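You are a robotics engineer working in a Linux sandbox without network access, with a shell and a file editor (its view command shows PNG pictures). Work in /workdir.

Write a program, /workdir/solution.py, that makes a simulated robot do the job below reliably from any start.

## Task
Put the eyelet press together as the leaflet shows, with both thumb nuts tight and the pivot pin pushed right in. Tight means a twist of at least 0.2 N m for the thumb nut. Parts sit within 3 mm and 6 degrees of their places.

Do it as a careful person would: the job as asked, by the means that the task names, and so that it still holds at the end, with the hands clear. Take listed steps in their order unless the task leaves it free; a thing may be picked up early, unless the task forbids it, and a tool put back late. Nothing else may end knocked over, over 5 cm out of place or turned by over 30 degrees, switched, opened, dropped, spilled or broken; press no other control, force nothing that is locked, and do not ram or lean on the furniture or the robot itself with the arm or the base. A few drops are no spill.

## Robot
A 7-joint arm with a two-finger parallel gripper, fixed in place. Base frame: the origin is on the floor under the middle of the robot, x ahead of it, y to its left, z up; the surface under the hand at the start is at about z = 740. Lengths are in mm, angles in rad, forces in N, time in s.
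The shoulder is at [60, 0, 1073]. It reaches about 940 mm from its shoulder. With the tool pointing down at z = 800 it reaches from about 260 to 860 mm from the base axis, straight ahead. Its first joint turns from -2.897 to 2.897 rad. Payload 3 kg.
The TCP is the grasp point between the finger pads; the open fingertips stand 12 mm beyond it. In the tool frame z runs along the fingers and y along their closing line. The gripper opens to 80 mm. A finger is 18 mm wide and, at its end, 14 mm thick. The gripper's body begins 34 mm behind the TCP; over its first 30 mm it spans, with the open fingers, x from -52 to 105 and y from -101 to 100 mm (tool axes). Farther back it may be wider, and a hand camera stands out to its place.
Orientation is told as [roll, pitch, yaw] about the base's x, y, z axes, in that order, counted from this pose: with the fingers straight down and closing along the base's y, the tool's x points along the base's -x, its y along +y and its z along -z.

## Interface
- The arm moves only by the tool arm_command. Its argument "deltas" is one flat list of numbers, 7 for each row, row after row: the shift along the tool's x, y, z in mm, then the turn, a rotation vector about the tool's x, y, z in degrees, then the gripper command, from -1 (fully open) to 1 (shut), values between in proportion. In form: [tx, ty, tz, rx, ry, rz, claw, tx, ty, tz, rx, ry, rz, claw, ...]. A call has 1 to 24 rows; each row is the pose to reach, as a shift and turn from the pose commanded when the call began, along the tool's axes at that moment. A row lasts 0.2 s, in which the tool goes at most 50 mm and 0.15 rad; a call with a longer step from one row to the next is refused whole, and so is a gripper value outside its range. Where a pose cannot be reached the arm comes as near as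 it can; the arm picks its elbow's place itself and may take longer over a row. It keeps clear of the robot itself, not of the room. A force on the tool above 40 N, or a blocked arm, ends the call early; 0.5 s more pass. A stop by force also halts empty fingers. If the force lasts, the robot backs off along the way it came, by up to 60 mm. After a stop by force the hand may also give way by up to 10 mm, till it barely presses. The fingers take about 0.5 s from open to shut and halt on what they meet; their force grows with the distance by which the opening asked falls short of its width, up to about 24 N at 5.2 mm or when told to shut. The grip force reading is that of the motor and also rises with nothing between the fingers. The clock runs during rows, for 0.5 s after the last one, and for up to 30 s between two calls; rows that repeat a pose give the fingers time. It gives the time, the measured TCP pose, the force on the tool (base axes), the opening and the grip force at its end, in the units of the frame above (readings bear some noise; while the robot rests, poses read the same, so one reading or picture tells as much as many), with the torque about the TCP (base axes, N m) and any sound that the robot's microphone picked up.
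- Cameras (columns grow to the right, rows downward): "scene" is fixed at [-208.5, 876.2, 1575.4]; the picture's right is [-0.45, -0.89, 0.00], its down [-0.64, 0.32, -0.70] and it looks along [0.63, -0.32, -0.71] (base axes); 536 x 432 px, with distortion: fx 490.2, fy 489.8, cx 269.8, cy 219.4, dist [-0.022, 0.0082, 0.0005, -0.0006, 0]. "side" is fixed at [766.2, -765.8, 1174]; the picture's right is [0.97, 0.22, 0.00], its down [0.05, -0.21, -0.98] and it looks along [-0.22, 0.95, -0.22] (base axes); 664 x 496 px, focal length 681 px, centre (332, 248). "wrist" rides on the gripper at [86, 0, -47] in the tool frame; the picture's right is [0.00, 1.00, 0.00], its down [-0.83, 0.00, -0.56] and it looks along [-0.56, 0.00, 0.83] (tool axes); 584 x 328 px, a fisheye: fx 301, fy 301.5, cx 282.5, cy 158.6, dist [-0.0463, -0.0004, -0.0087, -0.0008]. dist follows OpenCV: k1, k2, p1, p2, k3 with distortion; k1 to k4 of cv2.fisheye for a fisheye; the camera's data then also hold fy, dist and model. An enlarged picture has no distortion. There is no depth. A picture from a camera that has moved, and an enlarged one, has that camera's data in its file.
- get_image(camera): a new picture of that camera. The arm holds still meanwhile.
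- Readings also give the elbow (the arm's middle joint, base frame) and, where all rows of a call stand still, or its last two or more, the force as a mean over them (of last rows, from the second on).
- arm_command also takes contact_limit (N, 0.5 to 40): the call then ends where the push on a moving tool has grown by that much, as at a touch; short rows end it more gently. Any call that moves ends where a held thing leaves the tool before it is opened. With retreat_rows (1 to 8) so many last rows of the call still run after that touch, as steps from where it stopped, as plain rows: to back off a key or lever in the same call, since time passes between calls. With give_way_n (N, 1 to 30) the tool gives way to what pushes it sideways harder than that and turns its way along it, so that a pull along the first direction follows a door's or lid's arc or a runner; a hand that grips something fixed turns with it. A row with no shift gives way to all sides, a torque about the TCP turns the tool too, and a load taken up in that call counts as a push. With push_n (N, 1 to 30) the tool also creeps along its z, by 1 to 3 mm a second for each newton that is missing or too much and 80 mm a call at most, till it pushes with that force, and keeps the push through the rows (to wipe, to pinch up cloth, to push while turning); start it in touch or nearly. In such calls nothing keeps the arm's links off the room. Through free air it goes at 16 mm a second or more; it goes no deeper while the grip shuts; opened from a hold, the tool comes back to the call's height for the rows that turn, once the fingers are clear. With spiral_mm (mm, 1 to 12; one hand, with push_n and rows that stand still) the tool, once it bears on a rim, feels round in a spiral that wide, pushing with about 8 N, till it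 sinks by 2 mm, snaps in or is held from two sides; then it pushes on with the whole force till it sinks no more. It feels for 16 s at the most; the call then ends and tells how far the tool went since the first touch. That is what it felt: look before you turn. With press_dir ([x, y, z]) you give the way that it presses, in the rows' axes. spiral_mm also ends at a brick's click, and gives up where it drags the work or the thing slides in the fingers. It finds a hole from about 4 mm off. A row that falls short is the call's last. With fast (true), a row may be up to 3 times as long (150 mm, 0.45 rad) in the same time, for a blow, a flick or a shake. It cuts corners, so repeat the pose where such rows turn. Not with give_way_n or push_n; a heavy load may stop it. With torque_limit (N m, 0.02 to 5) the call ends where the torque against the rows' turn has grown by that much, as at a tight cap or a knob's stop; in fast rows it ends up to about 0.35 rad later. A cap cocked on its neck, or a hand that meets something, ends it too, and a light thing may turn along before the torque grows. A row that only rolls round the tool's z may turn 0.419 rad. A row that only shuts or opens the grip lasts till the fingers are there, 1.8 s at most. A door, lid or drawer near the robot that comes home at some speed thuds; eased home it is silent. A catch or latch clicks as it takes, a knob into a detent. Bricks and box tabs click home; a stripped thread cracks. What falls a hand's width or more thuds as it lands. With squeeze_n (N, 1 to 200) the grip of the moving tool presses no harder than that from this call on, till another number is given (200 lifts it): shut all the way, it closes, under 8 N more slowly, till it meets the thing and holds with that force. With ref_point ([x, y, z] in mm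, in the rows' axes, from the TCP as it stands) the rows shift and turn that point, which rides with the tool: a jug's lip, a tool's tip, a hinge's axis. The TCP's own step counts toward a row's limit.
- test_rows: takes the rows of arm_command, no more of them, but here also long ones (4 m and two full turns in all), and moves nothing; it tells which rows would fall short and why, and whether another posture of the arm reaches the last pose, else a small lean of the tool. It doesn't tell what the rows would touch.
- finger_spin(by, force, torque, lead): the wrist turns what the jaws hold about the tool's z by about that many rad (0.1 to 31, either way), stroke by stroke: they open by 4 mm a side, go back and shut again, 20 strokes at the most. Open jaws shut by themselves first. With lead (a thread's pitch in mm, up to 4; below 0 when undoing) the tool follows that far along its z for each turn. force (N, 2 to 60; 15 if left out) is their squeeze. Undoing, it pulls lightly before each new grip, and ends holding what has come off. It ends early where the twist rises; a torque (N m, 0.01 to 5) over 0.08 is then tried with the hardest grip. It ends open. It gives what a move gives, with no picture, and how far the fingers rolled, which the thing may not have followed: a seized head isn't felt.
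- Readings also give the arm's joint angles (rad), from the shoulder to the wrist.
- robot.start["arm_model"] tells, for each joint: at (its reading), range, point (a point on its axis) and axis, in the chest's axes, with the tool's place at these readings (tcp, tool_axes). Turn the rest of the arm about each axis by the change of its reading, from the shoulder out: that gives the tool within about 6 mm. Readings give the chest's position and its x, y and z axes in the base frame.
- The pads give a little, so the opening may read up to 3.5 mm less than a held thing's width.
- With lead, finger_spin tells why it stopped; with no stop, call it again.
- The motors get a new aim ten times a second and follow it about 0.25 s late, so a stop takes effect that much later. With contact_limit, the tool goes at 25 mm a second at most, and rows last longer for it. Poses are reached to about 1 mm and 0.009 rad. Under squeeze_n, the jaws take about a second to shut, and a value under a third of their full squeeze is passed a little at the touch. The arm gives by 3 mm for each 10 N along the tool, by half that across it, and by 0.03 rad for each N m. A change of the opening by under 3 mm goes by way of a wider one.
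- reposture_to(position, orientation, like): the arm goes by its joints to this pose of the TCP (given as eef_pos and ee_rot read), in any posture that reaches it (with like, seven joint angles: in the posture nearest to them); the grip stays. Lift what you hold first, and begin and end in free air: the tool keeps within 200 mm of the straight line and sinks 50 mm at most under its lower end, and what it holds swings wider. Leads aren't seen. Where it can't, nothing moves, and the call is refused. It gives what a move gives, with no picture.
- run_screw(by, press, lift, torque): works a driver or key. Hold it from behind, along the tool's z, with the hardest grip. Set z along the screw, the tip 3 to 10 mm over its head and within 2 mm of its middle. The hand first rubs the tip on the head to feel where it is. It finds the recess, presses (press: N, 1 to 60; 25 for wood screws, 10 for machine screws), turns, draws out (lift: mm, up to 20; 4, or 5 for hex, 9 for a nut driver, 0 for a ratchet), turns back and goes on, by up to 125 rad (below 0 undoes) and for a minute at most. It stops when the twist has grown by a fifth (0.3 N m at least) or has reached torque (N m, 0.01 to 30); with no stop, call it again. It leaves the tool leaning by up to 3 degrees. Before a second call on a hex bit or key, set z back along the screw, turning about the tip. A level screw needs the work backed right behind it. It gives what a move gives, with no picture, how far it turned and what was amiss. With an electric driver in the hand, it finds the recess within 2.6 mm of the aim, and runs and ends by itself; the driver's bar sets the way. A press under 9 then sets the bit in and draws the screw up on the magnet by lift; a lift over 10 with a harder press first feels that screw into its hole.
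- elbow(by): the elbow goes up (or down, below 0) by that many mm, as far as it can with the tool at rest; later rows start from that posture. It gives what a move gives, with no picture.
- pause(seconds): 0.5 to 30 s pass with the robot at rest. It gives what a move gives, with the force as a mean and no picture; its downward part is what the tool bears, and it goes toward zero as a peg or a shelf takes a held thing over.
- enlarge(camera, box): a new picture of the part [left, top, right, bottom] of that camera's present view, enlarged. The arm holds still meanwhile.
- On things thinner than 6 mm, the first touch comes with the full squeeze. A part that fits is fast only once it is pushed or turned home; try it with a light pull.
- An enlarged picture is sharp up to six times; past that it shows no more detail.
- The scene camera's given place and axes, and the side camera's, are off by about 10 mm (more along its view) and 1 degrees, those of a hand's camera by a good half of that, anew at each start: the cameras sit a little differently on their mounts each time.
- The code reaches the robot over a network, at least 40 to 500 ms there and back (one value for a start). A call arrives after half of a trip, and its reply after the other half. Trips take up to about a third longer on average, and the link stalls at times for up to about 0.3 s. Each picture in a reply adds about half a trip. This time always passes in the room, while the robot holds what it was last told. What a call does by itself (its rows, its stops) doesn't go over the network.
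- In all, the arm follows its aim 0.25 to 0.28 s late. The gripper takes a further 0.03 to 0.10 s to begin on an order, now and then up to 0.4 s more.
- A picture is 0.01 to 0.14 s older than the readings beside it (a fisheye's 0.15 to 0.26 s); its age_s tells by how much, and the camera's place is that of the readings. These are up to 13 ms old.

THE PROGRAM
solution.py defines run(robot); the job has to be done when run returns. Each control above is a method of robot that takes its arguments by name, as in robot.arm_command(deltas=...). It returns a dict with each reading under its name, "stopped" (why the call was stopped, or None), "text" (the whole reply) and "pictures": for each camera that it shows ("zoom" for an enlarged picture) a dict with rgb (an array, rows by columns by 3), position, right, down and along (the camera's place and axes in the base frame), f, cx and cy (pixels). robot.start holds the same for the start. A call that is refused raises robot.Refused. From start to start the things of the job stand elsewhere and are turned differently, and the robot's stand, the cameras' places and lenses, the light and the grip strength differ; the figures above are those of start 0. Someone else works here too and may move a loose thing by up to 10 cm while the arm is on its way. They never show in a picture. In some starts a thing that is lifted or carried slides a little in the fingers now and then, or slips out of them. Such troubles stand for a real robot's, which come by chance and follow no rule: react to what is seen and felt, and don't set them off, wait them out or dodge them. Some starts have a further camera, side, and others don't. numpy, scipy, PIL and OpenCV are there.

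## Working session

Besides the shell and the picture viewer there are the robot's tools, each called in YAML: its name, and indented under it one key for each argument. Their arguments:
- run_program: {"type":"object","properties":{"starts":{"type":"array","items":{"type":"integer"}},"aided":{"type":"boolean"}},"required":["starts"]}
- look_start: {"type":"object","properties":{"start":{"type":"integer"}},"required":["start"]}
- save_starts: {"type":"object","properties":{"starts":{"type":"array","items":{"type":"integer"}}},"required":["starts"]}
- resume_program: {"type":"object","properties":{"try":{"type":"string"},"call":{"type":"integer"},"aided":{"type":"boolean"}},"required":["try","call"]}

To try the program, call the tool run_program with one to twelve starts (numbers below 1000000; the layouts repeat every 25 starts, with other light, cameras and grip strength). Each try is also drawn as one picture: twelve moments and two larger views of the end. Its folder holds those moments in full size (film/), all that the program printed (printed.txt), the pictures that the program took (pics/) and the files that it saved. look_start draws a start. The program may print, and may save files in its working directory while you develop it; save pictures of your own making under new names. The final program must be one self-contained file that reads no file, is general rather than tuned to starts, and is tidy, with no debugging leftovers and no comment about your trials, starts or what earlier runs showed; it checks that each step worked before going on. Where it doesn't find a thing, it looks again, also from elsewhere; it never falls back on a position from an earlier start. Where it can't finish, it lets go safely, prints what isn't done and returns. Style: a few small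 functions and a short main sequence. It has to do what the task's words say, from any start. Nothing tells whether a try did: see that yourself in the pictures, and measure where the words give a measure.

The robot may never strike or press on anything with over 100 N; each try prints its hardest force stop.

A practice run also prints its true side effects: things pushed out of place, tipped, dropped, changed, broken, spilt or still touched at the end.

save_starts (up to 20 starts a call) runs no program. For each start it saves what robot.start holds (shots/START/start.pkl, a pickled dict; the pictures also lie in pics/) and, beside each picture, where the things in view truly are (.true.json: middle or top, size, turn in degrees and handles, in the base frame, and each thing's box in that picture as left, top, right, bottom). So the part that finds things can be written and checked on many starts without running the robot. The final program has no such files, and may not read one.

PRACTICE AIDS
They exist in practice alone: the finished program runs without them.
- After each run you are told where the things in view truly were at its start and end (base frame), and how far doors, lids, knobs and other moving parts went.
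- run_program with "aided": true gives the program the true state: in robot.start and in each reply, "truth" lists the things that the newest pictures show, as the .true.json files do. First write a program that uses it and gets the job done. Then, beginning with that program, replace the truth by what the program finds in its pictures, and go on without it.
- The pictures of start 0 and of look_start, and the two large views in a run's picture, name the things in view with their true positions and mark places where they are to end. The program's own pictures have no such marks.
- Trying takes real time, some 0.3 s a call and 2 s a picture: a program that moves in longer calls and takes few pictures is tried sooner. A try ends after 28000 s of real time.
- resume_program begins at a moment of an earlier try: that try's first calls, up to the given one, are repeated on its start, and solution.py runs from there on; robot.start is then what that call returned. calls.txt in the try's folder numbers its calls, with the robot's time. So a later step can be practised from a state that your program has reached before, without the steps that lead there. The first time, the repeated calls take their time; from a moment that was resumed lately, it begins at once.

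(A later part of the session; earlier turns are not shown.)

```bash
cd /workdir && ls -la . src dev runs | head -120 && wc -l src/*.py && cat build.py && cat dev/harness.py
```

```text
.:
total 3216
drwxr-xr-x  8 agent agent    4096 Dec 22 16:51 .
drwxr-xr-x 22 root  root     4096 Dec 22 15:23 ..
-rw-r--r--  1 agent agent     905 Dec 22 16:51 build.py
drwxr-xr-x  2 agent agent    4096 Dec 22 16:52 dev
-rw-r--r--  1 agent agent 2490800 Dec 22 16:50 m.png
-rw-r--r--  1 agent agent  349779 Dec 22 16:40 m2.png
-rw-r--r--  1 agent agent  365518 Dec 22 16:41 m3.png
-rw-r--r--  1 agent agent     744 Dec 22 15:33 mont.py
drwxr-xr-x  2 agent agent    4096 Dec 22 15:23 pics
drwxr-xr-x 33 agent agent    4096 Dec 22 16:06 runs
drwxr-xr-x 42 agent agent    4096 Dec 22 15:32 shots
-rw-r--r--  1 agent agent   22137 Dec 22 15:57 solution.py
drwxr-xr-x  2 agent agent    4096 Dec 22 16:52 src
drwxr-xr-x  3 agent agent    4096 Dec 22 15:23 start0
-rw-r--r--  1 agent agent     445 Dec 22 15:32 tl.py
-rw-r--r--  1 agent agent     708 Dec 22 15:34 tl2.py

dev:
total 208
drwxr-xr-x 2 agent agent  4096 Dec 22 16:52 .
drwxr-xr-x 8 agent agent  4096 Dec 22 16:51 ..
-rw-r--r-- 1 agent agent   483 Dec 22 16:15 calall.py
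-rw-r--r-- 1 agent agent  1094 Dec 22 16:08 col.py
-rw-r--r-- 1 agent agent  2344 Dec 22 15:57 collect.py
-rw-r--r-- 1 agent agent  1743 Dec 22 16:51 data.py
-rw-r--r-- 1 agent agent  3145 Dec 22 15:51 dims.py
-rw-r--r-- 1 agent agent  1597 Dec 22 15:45 dims1.py
-rw-r--r-- 1 agent agent  1387 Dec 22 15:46 dims2.py
-rw-r--r-- 1 agent agent  1300 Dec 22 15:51 dims3.py
-rw-r--r-- 1 agent agent  1293 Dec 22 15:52 dims4.py
-rw-r--r-- 1 agent agent  3561 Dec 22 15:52 dims5.py
-rw-r--r-- 1 agent agent  1672 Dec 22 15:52 dims6.py
-rw-r--r-- 1 agent agent  2220 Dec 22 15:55 dims7.py
-rw-r--r-- 1 agent agent 29774 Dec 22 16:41 found0.pkl
-rw-r--r-- 1 agent agent 27500 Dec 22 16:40 found13.pkl
-rw-r--r-- 1 agent agent 13856 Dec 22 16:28 found17.pkl
-rw-r--r-- 1 agent agent  3525 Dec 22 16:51 harness.py
-rw-r--r-- 1 agent agent  2147 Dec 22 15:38 lib0.py
-rw-r--r-- 1 agent agent   256 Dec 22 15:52 mount4.npy
-rw-r--r-- 1 agent agent   256 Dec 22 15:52 mount4b.npy
-rw-r--r-- 1 agent agent  8222 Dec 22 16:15 mounts.pkl
-rw-r--r-- 1 agent agent   642 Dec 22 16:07 ortho.py
-rw-r--r-- 1 agent agent   639 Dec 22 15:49 plot.py
-rw-r--r-- 1 agent agent   266 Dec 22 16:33 r5.sh
-rw-r--r-- 1 agent agent   370 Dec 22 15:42 show.py
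-rw-r--r-- 1 agent agent   422 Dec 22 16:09 t1.py
-rw-r--r-- 1 agent agent  1513 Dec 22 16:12 t2.py
-rw-r--r-- 1 agent agent   950 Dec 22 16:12 t3.py
-rw-r--r-- 1 agent agent   405 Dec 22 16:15 t4.py
-rw-r--r-- 1 agent agent  1822 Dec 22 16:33 t5.py
-rw-r--r-- 1 agent agent  1120 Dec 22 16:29 t6.py
-rw-r--r-- 1 agent agent   834 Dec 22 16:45 t7.py
-rw-r--r-- 1 agent agent   807 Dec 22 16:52 t8.py

runs:
total 132
drwxr-xr-x 33 agent agent 4096 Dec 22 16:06 .
drwxr-xr-x  8 agent agent 4096 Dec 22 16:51 ..
drwxr-xr-x  4 agent agent 4096 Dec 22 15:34 003_start15
drwxr-xr-x  3 agent agent 4096 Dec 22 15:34 004_start15
drwxr-xr-x  4 agent agent 4096 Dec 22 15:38 005_start4
drwxr-xr-x  4 agent agent 4096 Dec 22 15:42 006_start4
drwxr-xr-x  4 agent agent 4096 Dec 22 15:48 007_start4
drwxr-xr-x  4 agent agent 4096 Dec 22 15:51 008_start4
drwxr-xr-x  4 agent agent 4096 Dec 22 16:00 009_start0
drwxr-xr-x  4 agent agent 4096 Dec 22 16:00 009_start1
drwxr-xr-x  4 agent agent 4096 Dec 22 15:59 009_start2
drwxr-xr-x  4 agent agent 4096 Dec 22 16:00 009_start3
drwxr-xr-x  4 agent agent 4096 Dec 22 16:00 009_start4
drwxr-xr-x  4 agent agent 4096 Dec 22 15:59 009_start5
drwxr-xr-x  4 agent agent 4096 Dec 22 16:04 010_start10
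drwxr-xr-x  4 agent agent 4096 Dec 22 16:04 010_start11
drwxr-xr-x  4 agent agent 4096 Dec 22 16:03 010_start12
drwxr-xr-x  4 agent agent 4096 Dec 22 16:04 010_start13
drwxr-xr-x  4 agent agent 4096 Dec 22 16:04 010_start14
drwxr-xr-x  4 agent agent 4096 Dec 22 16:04 010_start15
drwxr-xr-x  4 agent agent 4096 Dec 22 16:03 010_start6
drwxr-xr-x  4 agent agent 4096 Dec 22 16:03 010_start7
drwxr-xr-x  4 agent agent 4096 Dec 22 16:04 010_start8
drwxr-xr-x  4 agent agent 4096 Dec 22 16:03 010_start9
drwxr-xr-x  4 agent agent 4096 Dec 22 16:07 011_start16
drwxr-xr-x  4 agent agent 4096 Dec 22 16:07 011_start17
drwxr-xr-x  4 agent agent 4096 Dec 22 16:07 011_start18
drwxr-xr-x  4 agent agent 4096 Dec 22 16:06 011_start19
drwxr-xr-x  4 agent agent 4096 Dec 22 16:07 011_start20
drwxr-xr-x  4 agent agent 4096 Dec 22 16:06 011_start21
drwxr-xr-x  4 agent agent 4096 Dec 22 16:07 011_start22
drwxr-xr-x  4 agent agent 4096 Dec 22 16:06 011_start23
drwxr-xr-x  4 agent agent 4096 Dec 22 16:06 011_start24

src:
total 80
drwxr-xr-x 2 agent agent 4096 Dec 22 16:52 .
drwxr-xr-x 8 agent agent 4096 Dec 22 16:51 ..
-rw-r--r-- 1 agent agent 1271 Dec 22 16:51 a_geometry.py
-rw-r--r-- 1 agent agent 6632 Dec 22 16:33 b_shapes.py
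-rw-r--r-- 1 agent agent 5616 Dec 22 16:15 c_models.py
-rw-r--r-- 1 agent agent 8015 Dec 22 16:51 d_vision.py
-rw-r--r-- 1 agent agent 6485 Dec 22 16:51 e_find.py
-rw-r--r-- 1 agent agent 6024 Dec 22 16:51 f_arm.py
-rw-r--r-- 1 agent agent 6041 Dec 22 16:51 g_plan.py
-rw-r--r-- 1 agent agent 9165 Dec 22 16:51 h_bench.py
-rw-r--r-- 1 agent agent 6603 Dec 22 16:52 i_steps.py
   57 src/a_geometry.py
  132 src/b_shapes.py
   95 src/c_models.py
  149 src/d_vision.py
  106 src/e_find.py
  127 src/f_arm.py
  111 src/g_plan.py
  170 src/h_bench.py
  159 src/i_steps.py
 1106 total
"""build.py            -> final solution.py (no #dbg lines)
build.py dev [stop=NAME] [from=RUN:CALL] [extra=FILE] -> with logging harness"""
import sys,glob,pickle,re
parts=[open(f).read().strip('\n') for f in sorted(glob.glob('/workdir/src/*.py'))]
s='\n\n\n'.join(parts)+'\n'
if 'dev' in sys.argv:
    o=dict(a.split('=') for a in sys.argv[2:])
    if 'extra' in o: s+=open(o['extra']).read()
    s+=open('/workdir/dev/harness.py').read()+f"STOP={o.get('stop')!r}\n"
    if 'from' in o:
        r,c=o['from'].split(':');st,_,_,states=pickle.load(open(f'/workdir/runs/{r}/log.pkl','rb'))
        s+=f"START=pickle.loads({pickle.dumps(st)!r})\nSTATE=pickle.loads({states[int(c)]!r})\n"
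    else: s+='START=STATE=None\n'
else: s=''.join(l for l in s.splitlines(True) if not l.rstrip().endswith('#dbg'))
compile(s,'solution.py','exec');open('/workdir/solution.py','w').write(s);print(s.count('\n'),'lines')

import pickle,time,traceback,types
np.set_printoptions(precision=2,suppress=True,linewidth=200)
LOG=types.SimpleNamespace(f=None,spy=None,n=0,t0=time.time(),fits=[],states={})
class Spy:
    def __init__(s,robot): s.r=robot;s.start=robot.start;s.Refused=robot.Refused;s.log=[];s.time=0;s.truth={}
    def __getattr__(s,n):
        def f(**k):
            r=getattr(s.r,n)(**k);s.log.append((n,k,{a:b for a,b in r.items() if a!='pictures'}));s.time=r.get('time_s',s.time)
            for t in r.get('truth') or []: s.truth[t['name']]=t
            odd=[l for l in r['text'].split('\n') if l.split(':')[0] not in r or l.startswith('sound')]
            if odd and n not in('enlarge','finger_spin'): note('     >',n,' '.join(odd)[:230])
            return r
        return f
def note(*a):
    print(f'{len(LOG.spy.log)} {LOG.spy.time:.0f}s',*[round(float(x),2) if isinstance(x,float) else x for x in a],file=LOG.f,flush=True)
def dots(im,v,shape,T,col):
    for p in v.edges(shape,T)[2]: cv2.circle(im,tuple((p*16).astype(int)),12,col,-1,cv2.LINE_AA,4)
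def pack(v): return dict(jpg=cv2.imencode('.png',v.rgb)[1],f=v.f,cx=v.centre[0]+.5,cy=v.centre[1]+.5,tool=v.tool,mount=v.mount,opening=v.opening,wide=v.wide,hand={k:t[1] for k,t in v.hand.items()})
def show(tag,name,views,score,T,was=None,frame=np.eye(4)):
    m=SHAPES[name].middle
    note(f'[{LOG.n}]',tag,name,'score',float(score),*(('at',apply(T,m)) if was is None else ('moved',(apply(T,m)-apply(was,m))@frame[:3,:3],np.degrees(rotvec(T@inv(was)))@frame[:3,:3])))
    ims=[]
    for v in views:
        im=v.rgb[...,::-1].copy();dots(im,v,SHAPES[name],T,(255,0,255));ims.append(cv2.resize(im,(584,584)))
        if not hasattr(v,'packed'): v.packed=pack(v)
    cv2.imwrite(f'v{LOG.n:03}_{tag}_{name.replace(" ","")}.jpg',np.hstack(ims))
    LOG.fits.append((LOG.n,tag,name,[v.packed for v in views],score,T,was,dict(LOG.bench.poses),LOG.bench.table));LOG.n+=1
def scene_shot(bench,views):
    ims=[]
    for v in views[:5]:
        im=v.rgb[...,::-1].copy();v.screens=[]
        for n,T in bench.poses.items(): dots(im,v,SHAPES[n],T,(255,0,255))
        ims.append(im)
    cv2.imwrite(f's{LOG.n:03}_scene.jpg',np.hstack(ims[1:4]));note(f'[{LOG.n}] survey',{n:apply(T,SHAPES[n].middle).round().astype(int).tolist() for n,T in bench.poses.items()})
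    LOG.fits.append((LOG.n,'survey','',[pack(v) for v in views],0,None,None,dict(bench.poses),bench.table));LOG.n+=1
def checkpoint(bench,name):
    global STATE
    LOG.bench=bench
    if STATE:
        bench.__dict__.update(STATE['bench']);bench.arm.__dict__.update(STATE['arm']);STATE=None
    if name in bench.built: return
    note('=====',name,f'real {time.time()-LOG.t0:.0f}')
    LOG.states[len(LOG.spy.log)]=pickle.dumps(dict(bench={k:v for k,v in bench.__dict__.items() if k not in('robot','arm','lens')},arm={k:v for k,v in bench.arm.__dict__.items() if k in('aim','claw','bias')}))
    if name==STOP: raise KeyboardInterrupt
main=run
def run(robot):
    LOG.spy=spy=Spy(robot);LOG.f=open('out.txt','w')
    if START: spy.start={**START,**robot.start,'pictures':START['pictures']};START['pictures']['wrist']['rgb']=np.zeros((328,584,3),np.uint8)
    try: main(spy)
    except KeyboardInterrupt: pass
    except Exception: note(traceback.format_exc())
    finally:
        note(f'end real {time.time()-LOG.t0:.0f}')
        st={**spy.start,'pictures':{c:{k:v for k,v in p.items() if k!='rgb'} for c,p in spy.start['pictures'].items()}}
        pickle.dump((st,spy.log,LOG.fits,LOG.states),open('log.pkl','wb'))
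```

```bash
cd /workdir && cat src/a_geometry.py src/b_shapes.py src/c_models.py
```

```text
from functools import cache, cached_property
from itertools import product

import cv2
import numpy as np
from numpy.linalg import inv, norm
from scipy.spatial.transform import Rotation

# ---------------------------------------------------------------- poses (4 x 4, mm and degrees)

X, Y, Z = np.eye(3)
DOWN = np.diag([-1.0, 1.0, -1.0, 1.0])


def unit(v):
    return v / np.maximum(norm(v, axis=-1, keepdims=True), 1e-12)


def pose(axes=np.eye(3), at=(0, 0, 0)):
    T = np.eye(4)
    T[:3, :3], T[:3, 3] = axes, at
    return T


def shift(x=0.0, y=0.0, z=0.0):
    return pose(at=(x, y, z))


def turn(axis, degrees):
    return pose(cv2.Rodrigues(np.radians(degrees) * np.asarray(axis, float))[0])


def nudge(step):
    """Pose from a shift (mm) and a rotation vector (rad)."""
    return pose(cv2.Rodrigues(np.array(step[3:], float))[0], step[:3])


def rotvec(T):
    return Rotation.from_matrix(T[:3, :3]).as_rotvec()


def apply(T, points):
    return np.asarray(points, float) @ T[:3, :3].T + T[:3, 3]


def heading(v):
    return np.degrees(np.arctan2(v[1], v[0]))


def angle(a, b):
    return np.degrees(np.arccos(np.clip(unit(a) @ unit(b), -1, 1)))


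def between(A, B, share):
    D = inv(A) @ B
    return A @ nudge(share * np.r_[D[:3, 3], rotvec(D)])


# ---------------------------------------------------------------- shapes, made of convex solids

def circle(r, z, x=0.0, n=36):
    a = np.arange(n) * 2 * np.pi / n
    return np.c_[x + r * np.cos(a), r * np.sin(a), np.full(n, z)]


def oblong(x0, x1, half, z, corner=0.0, n=2):
    """Level outline whose corners are sharp, cut off (n = 2) or round."""
    mids = [(x1 - corner, half - corner), (x0 + corner, half - corner),
            (x0 + corner, corner - half), (x1 - corner, corner - half)]
    return np.array([(x + corner * np.cos(a), y + corner * np.sin(a), z) for k, (x, y) in enumerate(mids)
                     for a in np.pi / 2 * (k + np.linspace(0, 1, n if corner else 1))])


class Solid:
    """The convex body between two outlines, with its faces and edges."""

    def __init__(self, a, b, paint, bevel=0.5):
        self.corners, self.paint, self.bevel = np.r_[a, b], paint, bevel
        a1, b1 = np.roll(a, -1, 0), np.roll(b, -1, 0)
        ends = [np.cross(c - c.mean(0), c1 - c.mean(0)).sum(0) for c, c1 in ((a, a1), (b, b1))]
        n, on = unit(np.r_[np.cross(a1 - a + b1 - b, b - a), ends]), np.r_[a, a[:1], b[:1]]
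        n *= np.sign(np.sum(n * (on - self.corners.mean(0)), 1))[:, None]
        self.normals, self.offsets = n, np.sum(n * on, 1)
        side, foot, top = n[:-2], np.tile(n[-2], (len(a), 1)), np.tile(n[-1], (len(a), 1))
        self.edges = np.r_[np.c_[a, a1, side, foot], np.c_[b, b1, side, top], np.c_[a, b, side, np.roll(side, 1, 0)]]

    def distance(self, points):
        return (points @ self.normals.T - self.offsets).max(1)

    def top(self, xy, T):
        """The height of the solid, in this pose, over each of the places; 0 beside it."""
        normals = self.normals @ T[:3, :3].T
        up = np.where(np.abs(normals[:, 2]) < 1e-6, 1e-6, normals[:, 2])
        z = (self.offsets + normals @ T[:3, 3] - xy @ normals[:, :2].T) / up
        high = z[..., up > 0].min(-1)
        return np.where(high >= z[..., up < 0].max(-1), high, 0)

    def hides(self, points, eye):
        out = points @ self.normals.T - self.offsets + 0.15
        rate = (eye - points) @ self.normals.T
        cross = -out / np.where(np.abs(rate) < 1e-9, 1e-9, rate)
        return np.where(rate < 0, cross, 0).max(1) < np.where(rate < 0, 1, cross).min(1)


def slab(x0, x1, half, z0, z1, paint, corner=0.0, n=2, bevel=0.5):
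    return [Solid(oblong(x0, x1, half, z0, corner, n), oblong(x0, x1, half, z1, corner, n), paint, bevel)]


def lathe(profile, paint, at=np.eye(4), bevel=0.3):
    """Solids of revolution about z through a list of (radius, height)."""
    rings = [apply(at, circle(r, z)) for r, z in profile]
    return [Solid(a, b, paint, bevel) for a, b in zip(rings, rings[1:])]


def plate(outline, y0, y1, paint, bevel=0.4):
    """An outline of (x, z), drawn out along y."""
    x, z = np.transpose(outline)
    return [Solid(np.c_[x, 0 * x + y0, z], np.c_[x, 0 * x + y1, z], paint, bevel)]


def moved(solids, T):
    return [Solid(*np.split(apply(T, s.corners), 2), s.paint, s.bevel) for s in solids]


def rim(r, at):
    """Edges of a circle on a flat face, such as the mouth of a hole."""
    ring = apply(at, circle(r, 0, n=20))
    return np.c_[ring, np.roll(ring, -1, 0), np.tile(at[:3, 2], (len(ring), 2))]


def stroke(a, b, normal):
    """A straight edge on a flat face."""
    return np.r_[a, b, normal, normal][None]


class Shape:
    """Solids and rims, with points spread along their edges."""

    def __init__(self, solids, rims=(), spacing=2.0):
        groups = [s.edges for s in solids] + list(rims)
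        edges = np.concatenate(groups)
        self.solids, self.corners = solids, np.unique(edges[:, :6].reshape(-1, 3), axis=0)
        self.middle, self.half = (self.corners.max(0) + self.corners.min(0)) / 2, np.ptp(self.corners, axis=0) / 2
        owner = np.repeat(np.arange(len(groups)), [len(g) for g in groups])
        length = norm(edges[:, 3:6] - edges[:, :3], axis=1)
        count = np.maximum(1, length / spacing + 0.437).astype(int)
        share = np.concatenate([(np.arange(c) + 0.5) / c for c in count])[:, None]
        edges, owner = np.repeat(edges, count, 0), np.repeat(owner, count)
        self.points = edges[:, :3] * (1 - share) + edges[:, 3:6] * share
        self.along, self.n1, self.n2 = unit(edges[:, 3:6] - edges[:, :3]), edges[:, 6:9], edges[:, 9:]
        self.owner, self.is_rim = owner, owner >= len(solids)
        self.weight = np.where(self.is_rim, 1, np.minimum(1, np.repeat(length / count, count) / spacing))
        self.weight *= (np.bincount(owner, self.weight)[owner] / self.weight.sum()) ** -0.4 / 1.5
        self.bevel = np.array([s.bevel for s in solids] + [0] * len(rims))[owner]
        self.paint = np.array([s.paint for s in solids] + [""] * len(rims))[owner]
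        covered = [self.distance(self.points + 0.1 * n - 0.05 * unit(self.n1 + self.n2)) < 0 for n in (self.n1, self.n2)]
        self.seam = (covered[0] | covered[1]) & ~self.is_rim
        self.sharp = (np.sum(self.n1 * self.n2, 1) < 0.6) | self.is_rim

    @cached_property
    def inside(self):
        """For each paint, a few points that lie within solids of that paint."""
        core = np.array([s.corners.mean(0) for s in self.solids])
        i = np.random.default_rng(0).choice(len(self.points), 40, p=unit(self.weight * ~self.is_rim) ** 2)
        points = 0.75 * self.points[i] + 0.25 * core[self.owner[i]]
        return [(paint, points[self.paint[i] == paint]) for paint in set(self.paint[i])]

    def distance(self, points):
        return np.min([np.full(len(points), 1e3)] + [s.distance(points) for s in self.solids], 0)

    def hides(self, points, eye):
        near = norm(np.cross(unit(points - eye), self.middle - eye), axis=1) < norm(self.half)
        if near.any():
            near[near] = np.any([s.hides(points[near], eye) for s in self.solids], 0)
        return near

    def edges_seen(self, eye):
        """Indices and places of the edge points that show from the eye."""
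        ray = unit(eye - self.points)
        f1, f2 = np.sum(ray * self.n1, 1), np.sum(ray * self.n2, 1)
        outline = f1 * f2 < 0
        i = np.flatnonzero((outline | self.sharp & (np.minimum(f1, f2) > 0.08)) & ~self.seam)
        i = i[~self.hides(self.points[i], eye)]
        both, bevel = self.n1[i] + self.n2[i], self.bevel[i, None]
        out = unit(np.cross(ray[i], self.along[i]))
        out = np.where(outline[i, None], out * np.sign(np.sum(out * both, 1))[:, None], unit(both))
        core = self.points[i] - bevel * both / (1 + np.sum(self.n1[i] * self.n2[i], 1))[:, None]
        return i, core + bevel * out


# ---------------------------------------------------------------- the parts, the trays and the hand

STUDS, BOSS, PIVOT = (31.5, 86.5), -65.5, (-39.2, 60.5)
FLOOR, STUD_TOP, PITCH = 4.0, 123.2, 1.25
MOUNT = pose(np.c_[Y, unit(np.array([-0.827, 0, -0.5622])), unit(np.array([-0.5622, 0, 0.827]))], (85.8, 0, -46.5))


def base_shape():
    studs = [s for x in STUDS for s in lathe([(3.9, 17), (3.9, STUD_TOP - 1), (3, STUD_TOP)], "steel", shift(x))]
    return Shape(slab(-107.5, 107.5, 42.5, 1, 17, "green", 14, 6, 1.0) + studs
                 + lathe([(17, 17), (15.1, 33.8)], "green", shift(BOSS)), [rim(4.2, shift(BOSS, 0, 33.8))], 2.5)


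def head_shape():
    cheek = [(-56.5, 51.2), (-16.5, 51.2), (-16.5, 62.2), (-27.5, 72), (-49.5, 72), (-56.5, 64)]
    solids = (slab(-94.5, 94.5, 17, 0, 25.8, "green", 6.2) + slab(-56.5, -16.5, 13, 25.8, 51.2, "green")
              + plate(cheek, 5.3, 13, "green") + plate(cheek, -13, -5.3, "green")
              + lathe([(8.7, 25.8), (8.2, 30)], "steel", shift(-74.5)))
    bores = [rim(3.15, shift(PIVOT[0], 13 * s, PIVOT[1]) @ turn(X, -90 * s)) for s in (-1, 1)]
    return Shape(solids, bores + [rim(4.4, shift(x, 0, 25.8)) for x in (22.5, 77.5)] + [rim(7, shift(-74.5, 0, 30))])


def lever_shape():
    handle = lathe([(8.8, 43), (10.3, 46), (10.3, 95.5), (9.3, 97.6), (7, 98.7)], "red", HANDLE)
    solids = (slab(-13.1, 18.8, 4.95, 0, 30, "steel") + handle
              + plate([(-13.1, 14), (-13.1, 30), (-42.6, 20.8), (-42.6, 14)], -4.55, 4.55, "steel")
              + plate([(-3.6, 30), (11, 30), (19.4, 80), (6.8, 80)], -4, 4, "steel"))
    return Shape(solids, [rim(3.6, shift(0, 4.95 * s, 13.2) @ turn(X, -90 * s)) for s in (-1, 1)])


def tray_shape(half, fittings, holes=()):
    walls = [s for side in (0, 180) for s in moved(
        moved(slab(6 - half, half - 6, 1.7, 0, 12, "cream"), shift(0, 118.3))
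        + slab(half - 3.4, half, 114, 0, 12, "cream"), turn(Z, side))]
    blocks = [s for x, y, a, b, top in fittings for s in moved(slab(-a, a, b, FLOOR, top, "cream"), shift(x, y))]
    return Shape(slab(2 - half, half - 2, 118, 0, FLOOR, "cream", 5) + walls + blocks,
                 [rim(r, shift(*at)) for r, *at in holes], 4)


def hand_shape(opening, whole=True):
    """The fingers and, if whole, the gripper's body with its cameras and the wrist."""
    knuckle = oblong(-10.5, 10.5, 6, -26) + 20.5 * Y
    finger = (plate([(-9, -6), (9, -6), (9, 9), (6, 12), (-6, 12), (-9, 9)], 0, 14, "black")
              + [Solid(oblong(-9, 9, 3.5, -6) + 10.5 * Y, knuckle, "white"), Solid(knuckle, knuckle - 9 * Z, "white")])
    solids = [s for side in (0, 180) for s in moved(finger, turn(Z, side) @ shift(0, opening / 2))]
    if whole:
        solids += (plate([(-19, -34), (19, -34), (30, -100), (-30, -100)], -102, 102, "white")
                   + slab(-52, -24, 21, -86, -43, "black") + moved(slab(-16, 16, 16, -28, 0, "black"), MOUNT)
                   + plate([(25, -92), (85, -58), (92, -70), (32, -104)], -8, 8, "black")
                   + slab(-48, 48, 48, -270, -100, "white", 28) + slab(-30, 30, 90, -150, -100, "white"))
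    return Shape(solids, spacing=5)


def pad_marks(opening):
    """The crisp edges of both finger pads."""
    return Shape([], [stroke(*(np.add(ends, opening / 2 * Y) * (1, side, 1)), X) for ends in PAD_EDGES for side in (-1, 1)], 0.4)


def leaflet_shape():
    """The board that leans at the back of the table, with the lines between its pictures."""
    lean = turn(X, 60)
    lines = [((x, 8, 0), (x, 270, 0)) for x in np.linspace(-204, 204, 5)] + [((-204, y, 0), (204, y, 0)) for y in (8, 96)]
    return Shape(moved(slab(-213.5, 213.5, 151, -3, 0, "paper"), lean @ shift(0, 151)),
                 [stroke(*apply(lean, ends), lean[:3, 2]) for ends in lines], 6)


PAD_EDGES = [((9, 9.35, -5), (9, 9.35, 7)), ((9, 14.25, -5), (9, 14.25, 7)), ((-7, 8.3, -6), (7, 8.3, -6)),
             ((7.5, 0, 10.4), (7.5, 13, 10.4)), ((-9, 1, -5.7), (-9, 8, -5.7)), ((9, 1, -5.9), (9, 8, -5.9))]
HANDLE = shift(3.7, 0, 30) @ turn(Y, 10.7)
NUT = Shape(lathe([(12.95, 4.7), (12.95, 16.1)], "brass", bevel=0.6) + lathe([(8, 0), (8, 4.7)], "brass"),
            [rim(4.5, shift(z=16.1))], 1)
SHAPES = {
    "base": base_shape(),
    "head": head_shape(),
    "column": Shape(slab(-44.5, 44.5, 17, 0, 55, "green", 5.1), [rim(4.45, shift(x, 0, 55)) for x in (-27.5, 27.5)]),
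    "gauge": Shape(slab(-71.1, 71.1, 17, 0, 6, "black", 3.4) + slab(-71.1, -64.2, 14, 6, 33.5, "black"),
                   [rim(4.5, shift(x, 0, 6)) for x in (-1, 54)]),
    "lever": lever_shape(),
    "nut 1": NUT,
    "nut 2": NUT,
    "ram": Shape(lathe([(13, 0), (13, 11)], "black", bevel=0.8)
                 + lathe([(3.2, -65), (6, -56.5), (6, 0)], "steel"), spacing=1.5),
    "pin": Shape(lathe([(7.95, 0), (7.95, 15.8)], "black", bevel=1.2)
                 + lathe([(1.8, -30.1), (3, -28.5), (3, 0)], "steel"), spacing=1),
    "die": Shape(lathe([(9.95, 12.1), (9.95, 25)], "steel", bevel=0.8) + lathe([(3, 0), (4, 1.5), (4, 12.1)], "steel"),
                 [rim(7.5, shift(z=25)), rim(2.05, shift(z=29))], 1),
    "spring": Shape(lathe([(11.65, 0), (11.65, 21.6)], "steel", bevel=1.0), [rim(9.5, shift(z=21.6))], 1),
    "narrow tray": tray_shape(110, [(-65, 75, 10.5, 10.5, 44), (-65, -75, 9, 9, 20), (-65, 0, 7, 7, 12),
                                    (43, 82.5, 20, 1.5, 12), (43, 67.5, 20, 1.5, 12), (36, -13, 9.5, 7, 6.5)],
                              [(6.5, -65, 75, 44), (4.5, -65, -75, 20)]),
    "wide tray": tray_shape(125, [(-50, -75, 3, 20, 12), (40, -75, 3, 20, 12)]),
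    "leaflet": leaflet_shape(),
}
```

```bash
cd /workdir && cat src/d_vision.py src/e_find.py
```

```text
# ---------------------------------------------------------------- pictures, and fitting shapes to their edges

class View:
    """An enlarged picture of the hand camera and the tool pose that it was taken from."""

    def __init__(self, picture, tool, mount, opening, wide):
        self.rgb, self.tool, self.mount, self.opening = picture["rgb"], tool, mount, opening
        self.f, self.centre = picture["f"], np.array([picture["cx"], picture["cy"]]) - 0.5
        self.size = np.array(self.rgb.shape[1::-1])
        rgb = self.rgb.astype(np.float32) + 20
        around = cv2.blur(cv2.blur(rgb.mean(2), (29, 29)), (29, 29))[..., None] + 12
        r, g, b = cv2.GaussianBlur((rgb / around) ** 1.5 / 1.5, (0, 0), 0.8).transpose(2, 0, 1)
        self.tone = np.dstack([(r + g + b) / 3, 2.5 * (r - g), 2.0 * (g - b)])
        self.wide, self.hand, self.screens = wide, {}, []

    @property
    def camera(self):
        return self.tool @ self.mount

    @cached_property
    def paints(self):
        """For each paint, how much each pixel looks like it (0 to 1), judged against the table's wood."""
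        r, g, b = np.log(cv2.GaussianBlur(self.rgb.astype(np.float32), (0, 0), 1.2) + 6).transpose(2, 0, 1)
        light, red, yellow = (v - np.median(v[::4, ::4]) for v in ((r + g + b) / 3, r - g, g - b))
        green = ramp(red - yellow, -0.12, -0.28) * ramp(red, -0.08, -0.18)
        pale = ramp(red + yellow, -0.04, -0.18) * (1 - green)
        grain = cv2.GaussianBlur(np.abs(light - cv2.GaussianBlur(light, (0, 0), 3)), (0, 0), 2)
        return {"green": green, "red": ramp(red, 0.25, 0.55), "brass": ramp(yellow - red, 0.1, 0.3) * ramp(yellow, 0, 0.2),
                "black": ramp(light, 0, -0.6) * ramp(red + yellow, 0.1, -0.15) * (1 - green),
                "cream": pale * ramp(light, -0.6, -0.2), "steel": pale * ramp(grain, 0.01, 0.09),
                "paper": ramp(red + yellow, -0.1, -0.3)}

    def project(self, points):
        x, y, z = self.camera[:3, :3].T @ np.reshape(points, (-1, 3)).T + inv(self.camera)[:3, 3:]
        scale = self.f / np.maximum(z, 1)
        return np.c_[x * scale + self.centre[0], y * scale + self.centre[1]].reshape(*np.shape(points)[:-1], 2)

    def on_level(self, pixels, z):
        """Where the rays through these pixels meet the height z."""
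        flat = (np.asarray(pixels, float) - self.centre) / self.f
        ray = np.concatenate([flat, np.ones_like(flat[..., :1])], -1) @ self.camera[:3, :3].T
        return self.camera[:3, 3] + ray * (z - self.camera[2, 3]) / np.minimum(ray[..., 2:], -1e-3)

    def frames(self, px):
        u, v = px[..., 0], px[..., 1]
        return (u > 3) & (v > 3) & (u < self.size[0] - 4) & (v < self.size[1] - 4)

    def shows(self, points):
        return self.frames(self.project(points)) & ~hidden(points, self.camera[:3, 3], self.screens)

    def edges(self, shape, T):
        """The shape's edge points in sight: indices, places in the shape, pixels and directions across."""
        i, local = shape.edges_seen(apply(inv(T), self.camera[:3, 3]))
        seen = self.shows(apply(T, local))
        i, local = i[seen], local[seen]
        px = self.project(apply(T, local))
        along = unit(self.project(apply(T, local + 0.1 * shape.along[i])) - px)
        return i, local, px, along[:, ::-1] * (1, -1)


def hidden(points, eye, things):
    return np.any([np.zeros(len(points))] + [shape.hides(apply(inv(T), points), apply(inv(T), eye))
                                             for shape, T in things], 0)


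def ramp(value, none, full):
    return np.clip((value - none) / (full - none), 0, 1)


def sample(image, px):
    px = px.astype(np.float32)
    return cv2.remap(image, px[..., 0], px[..., 1], cv2.INTER_LINEAR, borderMode=cv2.BORDER_REPLICATE)


def nearest_edges(view, px, across, reach):
    """How far across from each pixel a like-running edge lies, and how clear that edge is (0 to 1)."""
    steps = np.arange(-int(reach) - 3, int(reach) + 4.0)
    line, along = px[:, None] + steps[:, None] * across[:, None], (across[:, ::-1] * (1, -1))[:, None]
    left, mid, right = (sample(view.tone, line + k * along) for k in (-2, 0, 2))
    mean = (left + mid + right) / 3
    slope = norm(mean[:, 2:] - mean[:, :-2], axis=2) / 2
    askew = norm(right - left, axis=2)[:, 2:-2] / 4
    a, b, c = slope[:, :-2], slope[:, 1:-1], slope[:, 2:]
    strength = np.maximum(b - 1.5 * askew - 0.004, 0) * ((b >= a) & (b > c))
    clear = strength / (strength + 0.025)
    k = np.argmax(clear * np.exp(-1.2 * (steps[2:-2] / reach) ** 2), 1)
    a, b, c, clear = (v[np.arange(len(k)), k] for v in (a, b, c, clear))
    return steps[2:-2][k] + np.clip((c - a) / np.maximum(2 * (2 * b - a - c), 1e-9), -0.5, 0.5), clear


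def edge_errors(shape, T, view, reach):
    """For each edge point in sight: its misfit (mm), clearness, weight, place, and the way that the misfit runs."""
    i, local, px, across = view.edges(shape, T)
    if len(i) == 0:
        return np.zeros(0), np.zeros(0), np.zeros(0), local, local
    p = apply(inv(view.camera) @ T, local)
    scale = p[:, 2] / view.f
    offset, clear = nearest_edges(view, px, across, np.clip(reach / np.median(scale), 2.5, 60))
    way = np.c_[across, -np.sum(across * p[:, :2], 1) / p[:, 2]] @ view.camera[:3, :3].T
    return offset * scale, clear, shape.weight[i], apply(T, local), way


def slopes(frame, places, ways):
    """How the misfits change with a small shift and turn in this frame."""
    ways = ways @ frame[:3, :3]
    return np.c_[ways, np.cross(apply(inv(frame), places), ways)]


def robust_step(A, errors, weights, reach, so_far, spread):
    """Least squares that passes over stray edges and stays within about the spread (mm, degrees) of the guess."""
    prior = (0.4 / np.multiply(spread, np.resize([1, 1, 1, *np.radians([1, 1, 1])], len(spread)))) ** 2
    step = np.zeros(len(spread))
    for _ in range(4):
        w = weights / (1 + ((errors - A @ step) * 2.5 / reach) ** 2) ** 2
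        step = np.linalg.solve(A.T @ (A * w[:, None]) + np.diag(prior), A.T @ (w * errors) - prior * so_far)
    return step


def narrowing(reach):
    return [r for r in (12, 9, 7, 5, 4, 3, 2.4, 1.8, 1.3, 1, 0.8, 0.7) if r <= reach]


def fit(shape, T, views, spread, reach, frame=None):
    """The pose near T that lays the shape's edges on those of the pictures, and how well it does (0 to 1)."""
    frame = shift(*apply(T, shape.middle)) if frame is None else frame
    local, so_far = inv(frame) @ T, np.zeros(6)
    for r in narrowing(reach):
        errors, clear, weight, places, ways = map(np.concatenate, zip(*(
            edge_errors(shape, frame @ local, view, r) for view in views)))
        step = robust_step(slopes(frame, places, ways), errors, clear * weight, r, so_far, spread)
        frame, so_far = frame @ nudge(step), so_far + step
    pixel = np.mean([norm(frame[:3, 3] - view.camera[:3, 3]) / view.f for view in views])
    met = np.sum(weight * clear * np.exp(-(errors / (0.25 + 0.7 * pixel)) ** 2))
    return frame @ local, met / (weight.sum() + 0.2 * shape.weight[shape.sharp & ~shape.seam].sum())


def calibrate(mount, base, views, finger_views, reach):
    """Corrects the camera's mount in place, from pictures of the base and of the fingers; gives the base's pose."""
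    so_far, fingers = np.zeros(12), [pad_marks(80)] * len(finger_views)
    for r in np.repeat(narrowing(reach), 2):
        rows = []
        for view, shape in zip(views + finger_views, [SHAPES["base"]] * len(views) + fingers):
            errors, clear, weight, places, ways = edge_errors(shape, base if view in views else view.tool, view, r)
            A = np.c_[slopes(base, places, ways) * (view in views), -slopes(view.camera, places, ways)]
            rows.append((A, errors, clear * weight))
        step = robust_step(*map(np.concatenate, zip(*rows)), r, so_far, [20, 20, 5, 0.05, 0.05, 5, 8, 8, 8, 1, 1, 1])
        base, mount[:], so_far = base @ nudge(step[:6]), mount @ nudge(step[6:]), so_far + step
    return base

# ---------------------------------------------------------------- finding things on the table

FLAT, TILTED = [6, 6, 0.05, 0.02, 0.02, 10], [6, 6, 1.5, 3, 3, 10]
LANDMARKS = {"base": ("green", (0, 0, 15)), "leaflet": ("paper", (150, 15, 26)),
             "narrow tray": ("cream", (-15, 20, 4)), "wide tray": ("cream", (0, 60, 4)),
             "head": ("green", (0, 0, 20)), "column": ("green", (0, 0, 45)), "lever": ("red", (17, 0, 100)),
             "gauge": ("black", (-20, 0, 12)), "nut 1": ("brass", (0, 0, 12)), "nut 2": ("brass", (0, 0, 12)),
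             "ram": ("black", (0, 0, 5)), "pin": ("black", (0, 0, 8)),
             "die": ("steel", (0, 0, 21)), "spring": ("steel", (0, 0, 16))}
RESTS = {"ram": [shift(z=12.9) @ turn(Y, 83)], "pin": [shift(z=8) @ turn(Y, 90)]}
ROUND = ("die", "spring", "nut 1", "nut 2", "ram", "pin")


def edge_map(view, blur):
    """The direction of the picture's edges as a doubled angle, spread over so many pixels."""
    gy, gx = np.gradient(view.tone, axis=(0, 1))
    power = np.sum(gx * gx + gy * gy, 2)
    doubled = np.dstack([np.sum(gx * gx - gy * gy, 2), np.sum(2 * gx * gy, 2)])
    return cv2.GaussianBlur(doubled / (cv2.blur(power, (5, 5)) + 8e-4)[..., None], (0, 0), blur)


def paint_share(shape, T, view, places=np.zeros((1, 3))):
    """How much of the shape shows in its own paints, with the pose shifted by each of the places."""
    return np.prod([sample(view.paints[paint], view.project(places[:, None] + apply(T, points))).mean(1)
                    ** (0.5 if paint == "steel" else 1) for paint, points in shape.inside], 0)


def guesses(name, view, table):
    """(Score, pose) where the outline and the paints of the thing, at rest on the table, suit the picture."""
    shape, (paint, mark), found = SHAPES[name], LANDMARKS[name], []
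    step = int(np.clip(shape.half.max() / 11, 2, 9))
    pixels = step * np.argwhere(cv2.blur(view.paints[paint], (step ** 2,) * 2)[::step, ::step] > 0.3)[:, ::-1]
    edges = edge_map(view, 0.6 * step)
    for rest in RESTS.get(name, [np.eye(4)]):
        places = view.on_level(pixels, table + 2 + apply(rest, mark)[2])
        places = places[view.shows(places) & (norm(places[:, :2], axis=1) < 1080)].astype(np.float32)
        i, outline = shape.edges_seen(apply(inv(rest), 400 * Z))
        i, outline = i[::len(i) // 70 + 1], outline[::len(i) // 70 + 1]
        for yaw in range(0, 360, 360 if name in ROUND and abs(rest[2, 2]) > 0.99 else 6) if len(places) else ():
            T = pose((turn(Z, yaw) @ rest)[:3, :3]) @ shift(*np.negative(mark))
            share = paint_share(shape, T, view, places)
            best = np.flatnonzero(share >= 0.5 * share.max())
            along = shape.along[i] @ T[:3, :3].T @ view.camera[:3, :2]
            doubled = 2 * np.arctan2(along[:, 1], along[:, 0])
            px = view.project(places[best, None] + apply(T, outline))
            met = -np.sum(sample(edges, px) * np.c_[np.cos(doubled), np.sin(doubled)], 2) * view.frames(px)
            match = share[best] * met.sum(1) / (view.frames(px).sum(1) + len(i))
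            found += [(match[k], shift(*places[best[k]]) @ T) for k in np.argsort(-match)[:1000 // step ** 2]]
    return distinct(shape, found, 3 * step, 12)


def distinct(shape, found, apart, count):
    """The best of these (score, pose) that lie apart from each other."""
    found = sorted(found, key=lambda f: -f[0])
    ends = np.array([apply(T, shape.middle + np.diag(shape.half)) for _, T in found])
    kept, free = [], np.ones(len(found), bool)
    while free.any() and len(kept) < count:
        kept.append(np.argmax(free))
        free &= norm(ends - ends[kept[-1]], axis=2).max(1) > apart
    return [found[k] for k in kept]


def overlap(shape, T, things):
    """The share of the shape that would lie inside other things."""
    points = apply(T, np.concatenate([points for _, points in shape.inside]))
    return max([np.mean(other.distance(apply(inv(U), points)) < -1) for other, U in things], default=0)


def gap_under(shape, T, things, table):
    """How far the thing is above the table or the broad thing that bears it."""
    low = apply(T, shape.corners)
    low = (low[low[:, 2] < low[:, 2].min() + 2] * 0.7 + 0.3 * apply(T, shape.middle))[:, :2], low[:, 2].min()
    tops = np.array([solid.top(low[0], U) for other, U in things for solid in other.solids] + [0 * low[0][:, 0] + table])
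    return low[1] - np.median(np.where(tops < low[1] + 12, tops, table).max(0))


def refine(name, T, views, reach, things, table):
    """(Score, pose) of a thing that rests on the table or on other things, fitted from near T."""
    shape, tilts = SHAPES[name], name in ("gauge", "ram", "pin")
    views = [view for view in views if view.frames(view.project(apply(T, shape.points))).any()] or views
    if not tilts:
        ray = apply(T, LANDMARKS[name][1]) - np.mean([view.camera[:3, 3] for view in views], 0)
        T = shift(*-ray / ray[2] * gap_under(shape, T, things, table)) @ T
    T, score = fit(shape, T, views, TILTED if tilts else FLAT, reach)
    sense = ramp(overlap(shape, T, things), 0.35, 0.05) * ramp(abs(gap_under(shape, T, things, table)), 25, 5)
    return score * sense * max((paint_share(shape, T, v)[0] for v in views if v.wide), default=1) ** 0.5, T


def polish(name, T, views, things, table):
    """The best (score, pose) from T and from poses turned a little against it."""
    about, reach = shift(*apply(T, LANDMARKS[name][1])), np.clip(SHAPES[name].half.max() / 7, 3, 7)
    turns = {"lever": [turn(Z, a) for a in (-30, -15, 15, 30)], "gauge": [turn(T[:3, 1], a) for a in (-14, -7, 7, 14)],
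             "ram": [turn(T[:3, 1], a) for a in (-12, 12)]}.get(name, [])
    turns += [shift(2 * x, 2 * y) for x, y, _ in circle(1, 0, n=5)] * (name in ROUND)
    return max((refine(name, about @ D @ inv(about) @ T, views, reach, things, table) for D in [np.eye(4)] + turns),
               key=lambda found: found[0])


def search(name, views, things, table):
    """Likely (score, pose) of the thing, best first."""
    shape, size = SHAPES[name], SHAPES[name].half.max()
    rough = [(match, T) for view in views for match, T in guesses(name, view, table) if overlap(shape, T, things) < 0.5]
    found = distinct(shape, [refine(name, T, views, np.clip(size / 7, 3, 12), things, table)
                             for _, T in distinct(shape, rough, 5 + size / 8, 16)], 10, 4)
    return distinct(shape, [polish(name, T, views, things, table) for _, T in found], 10, 4)
```

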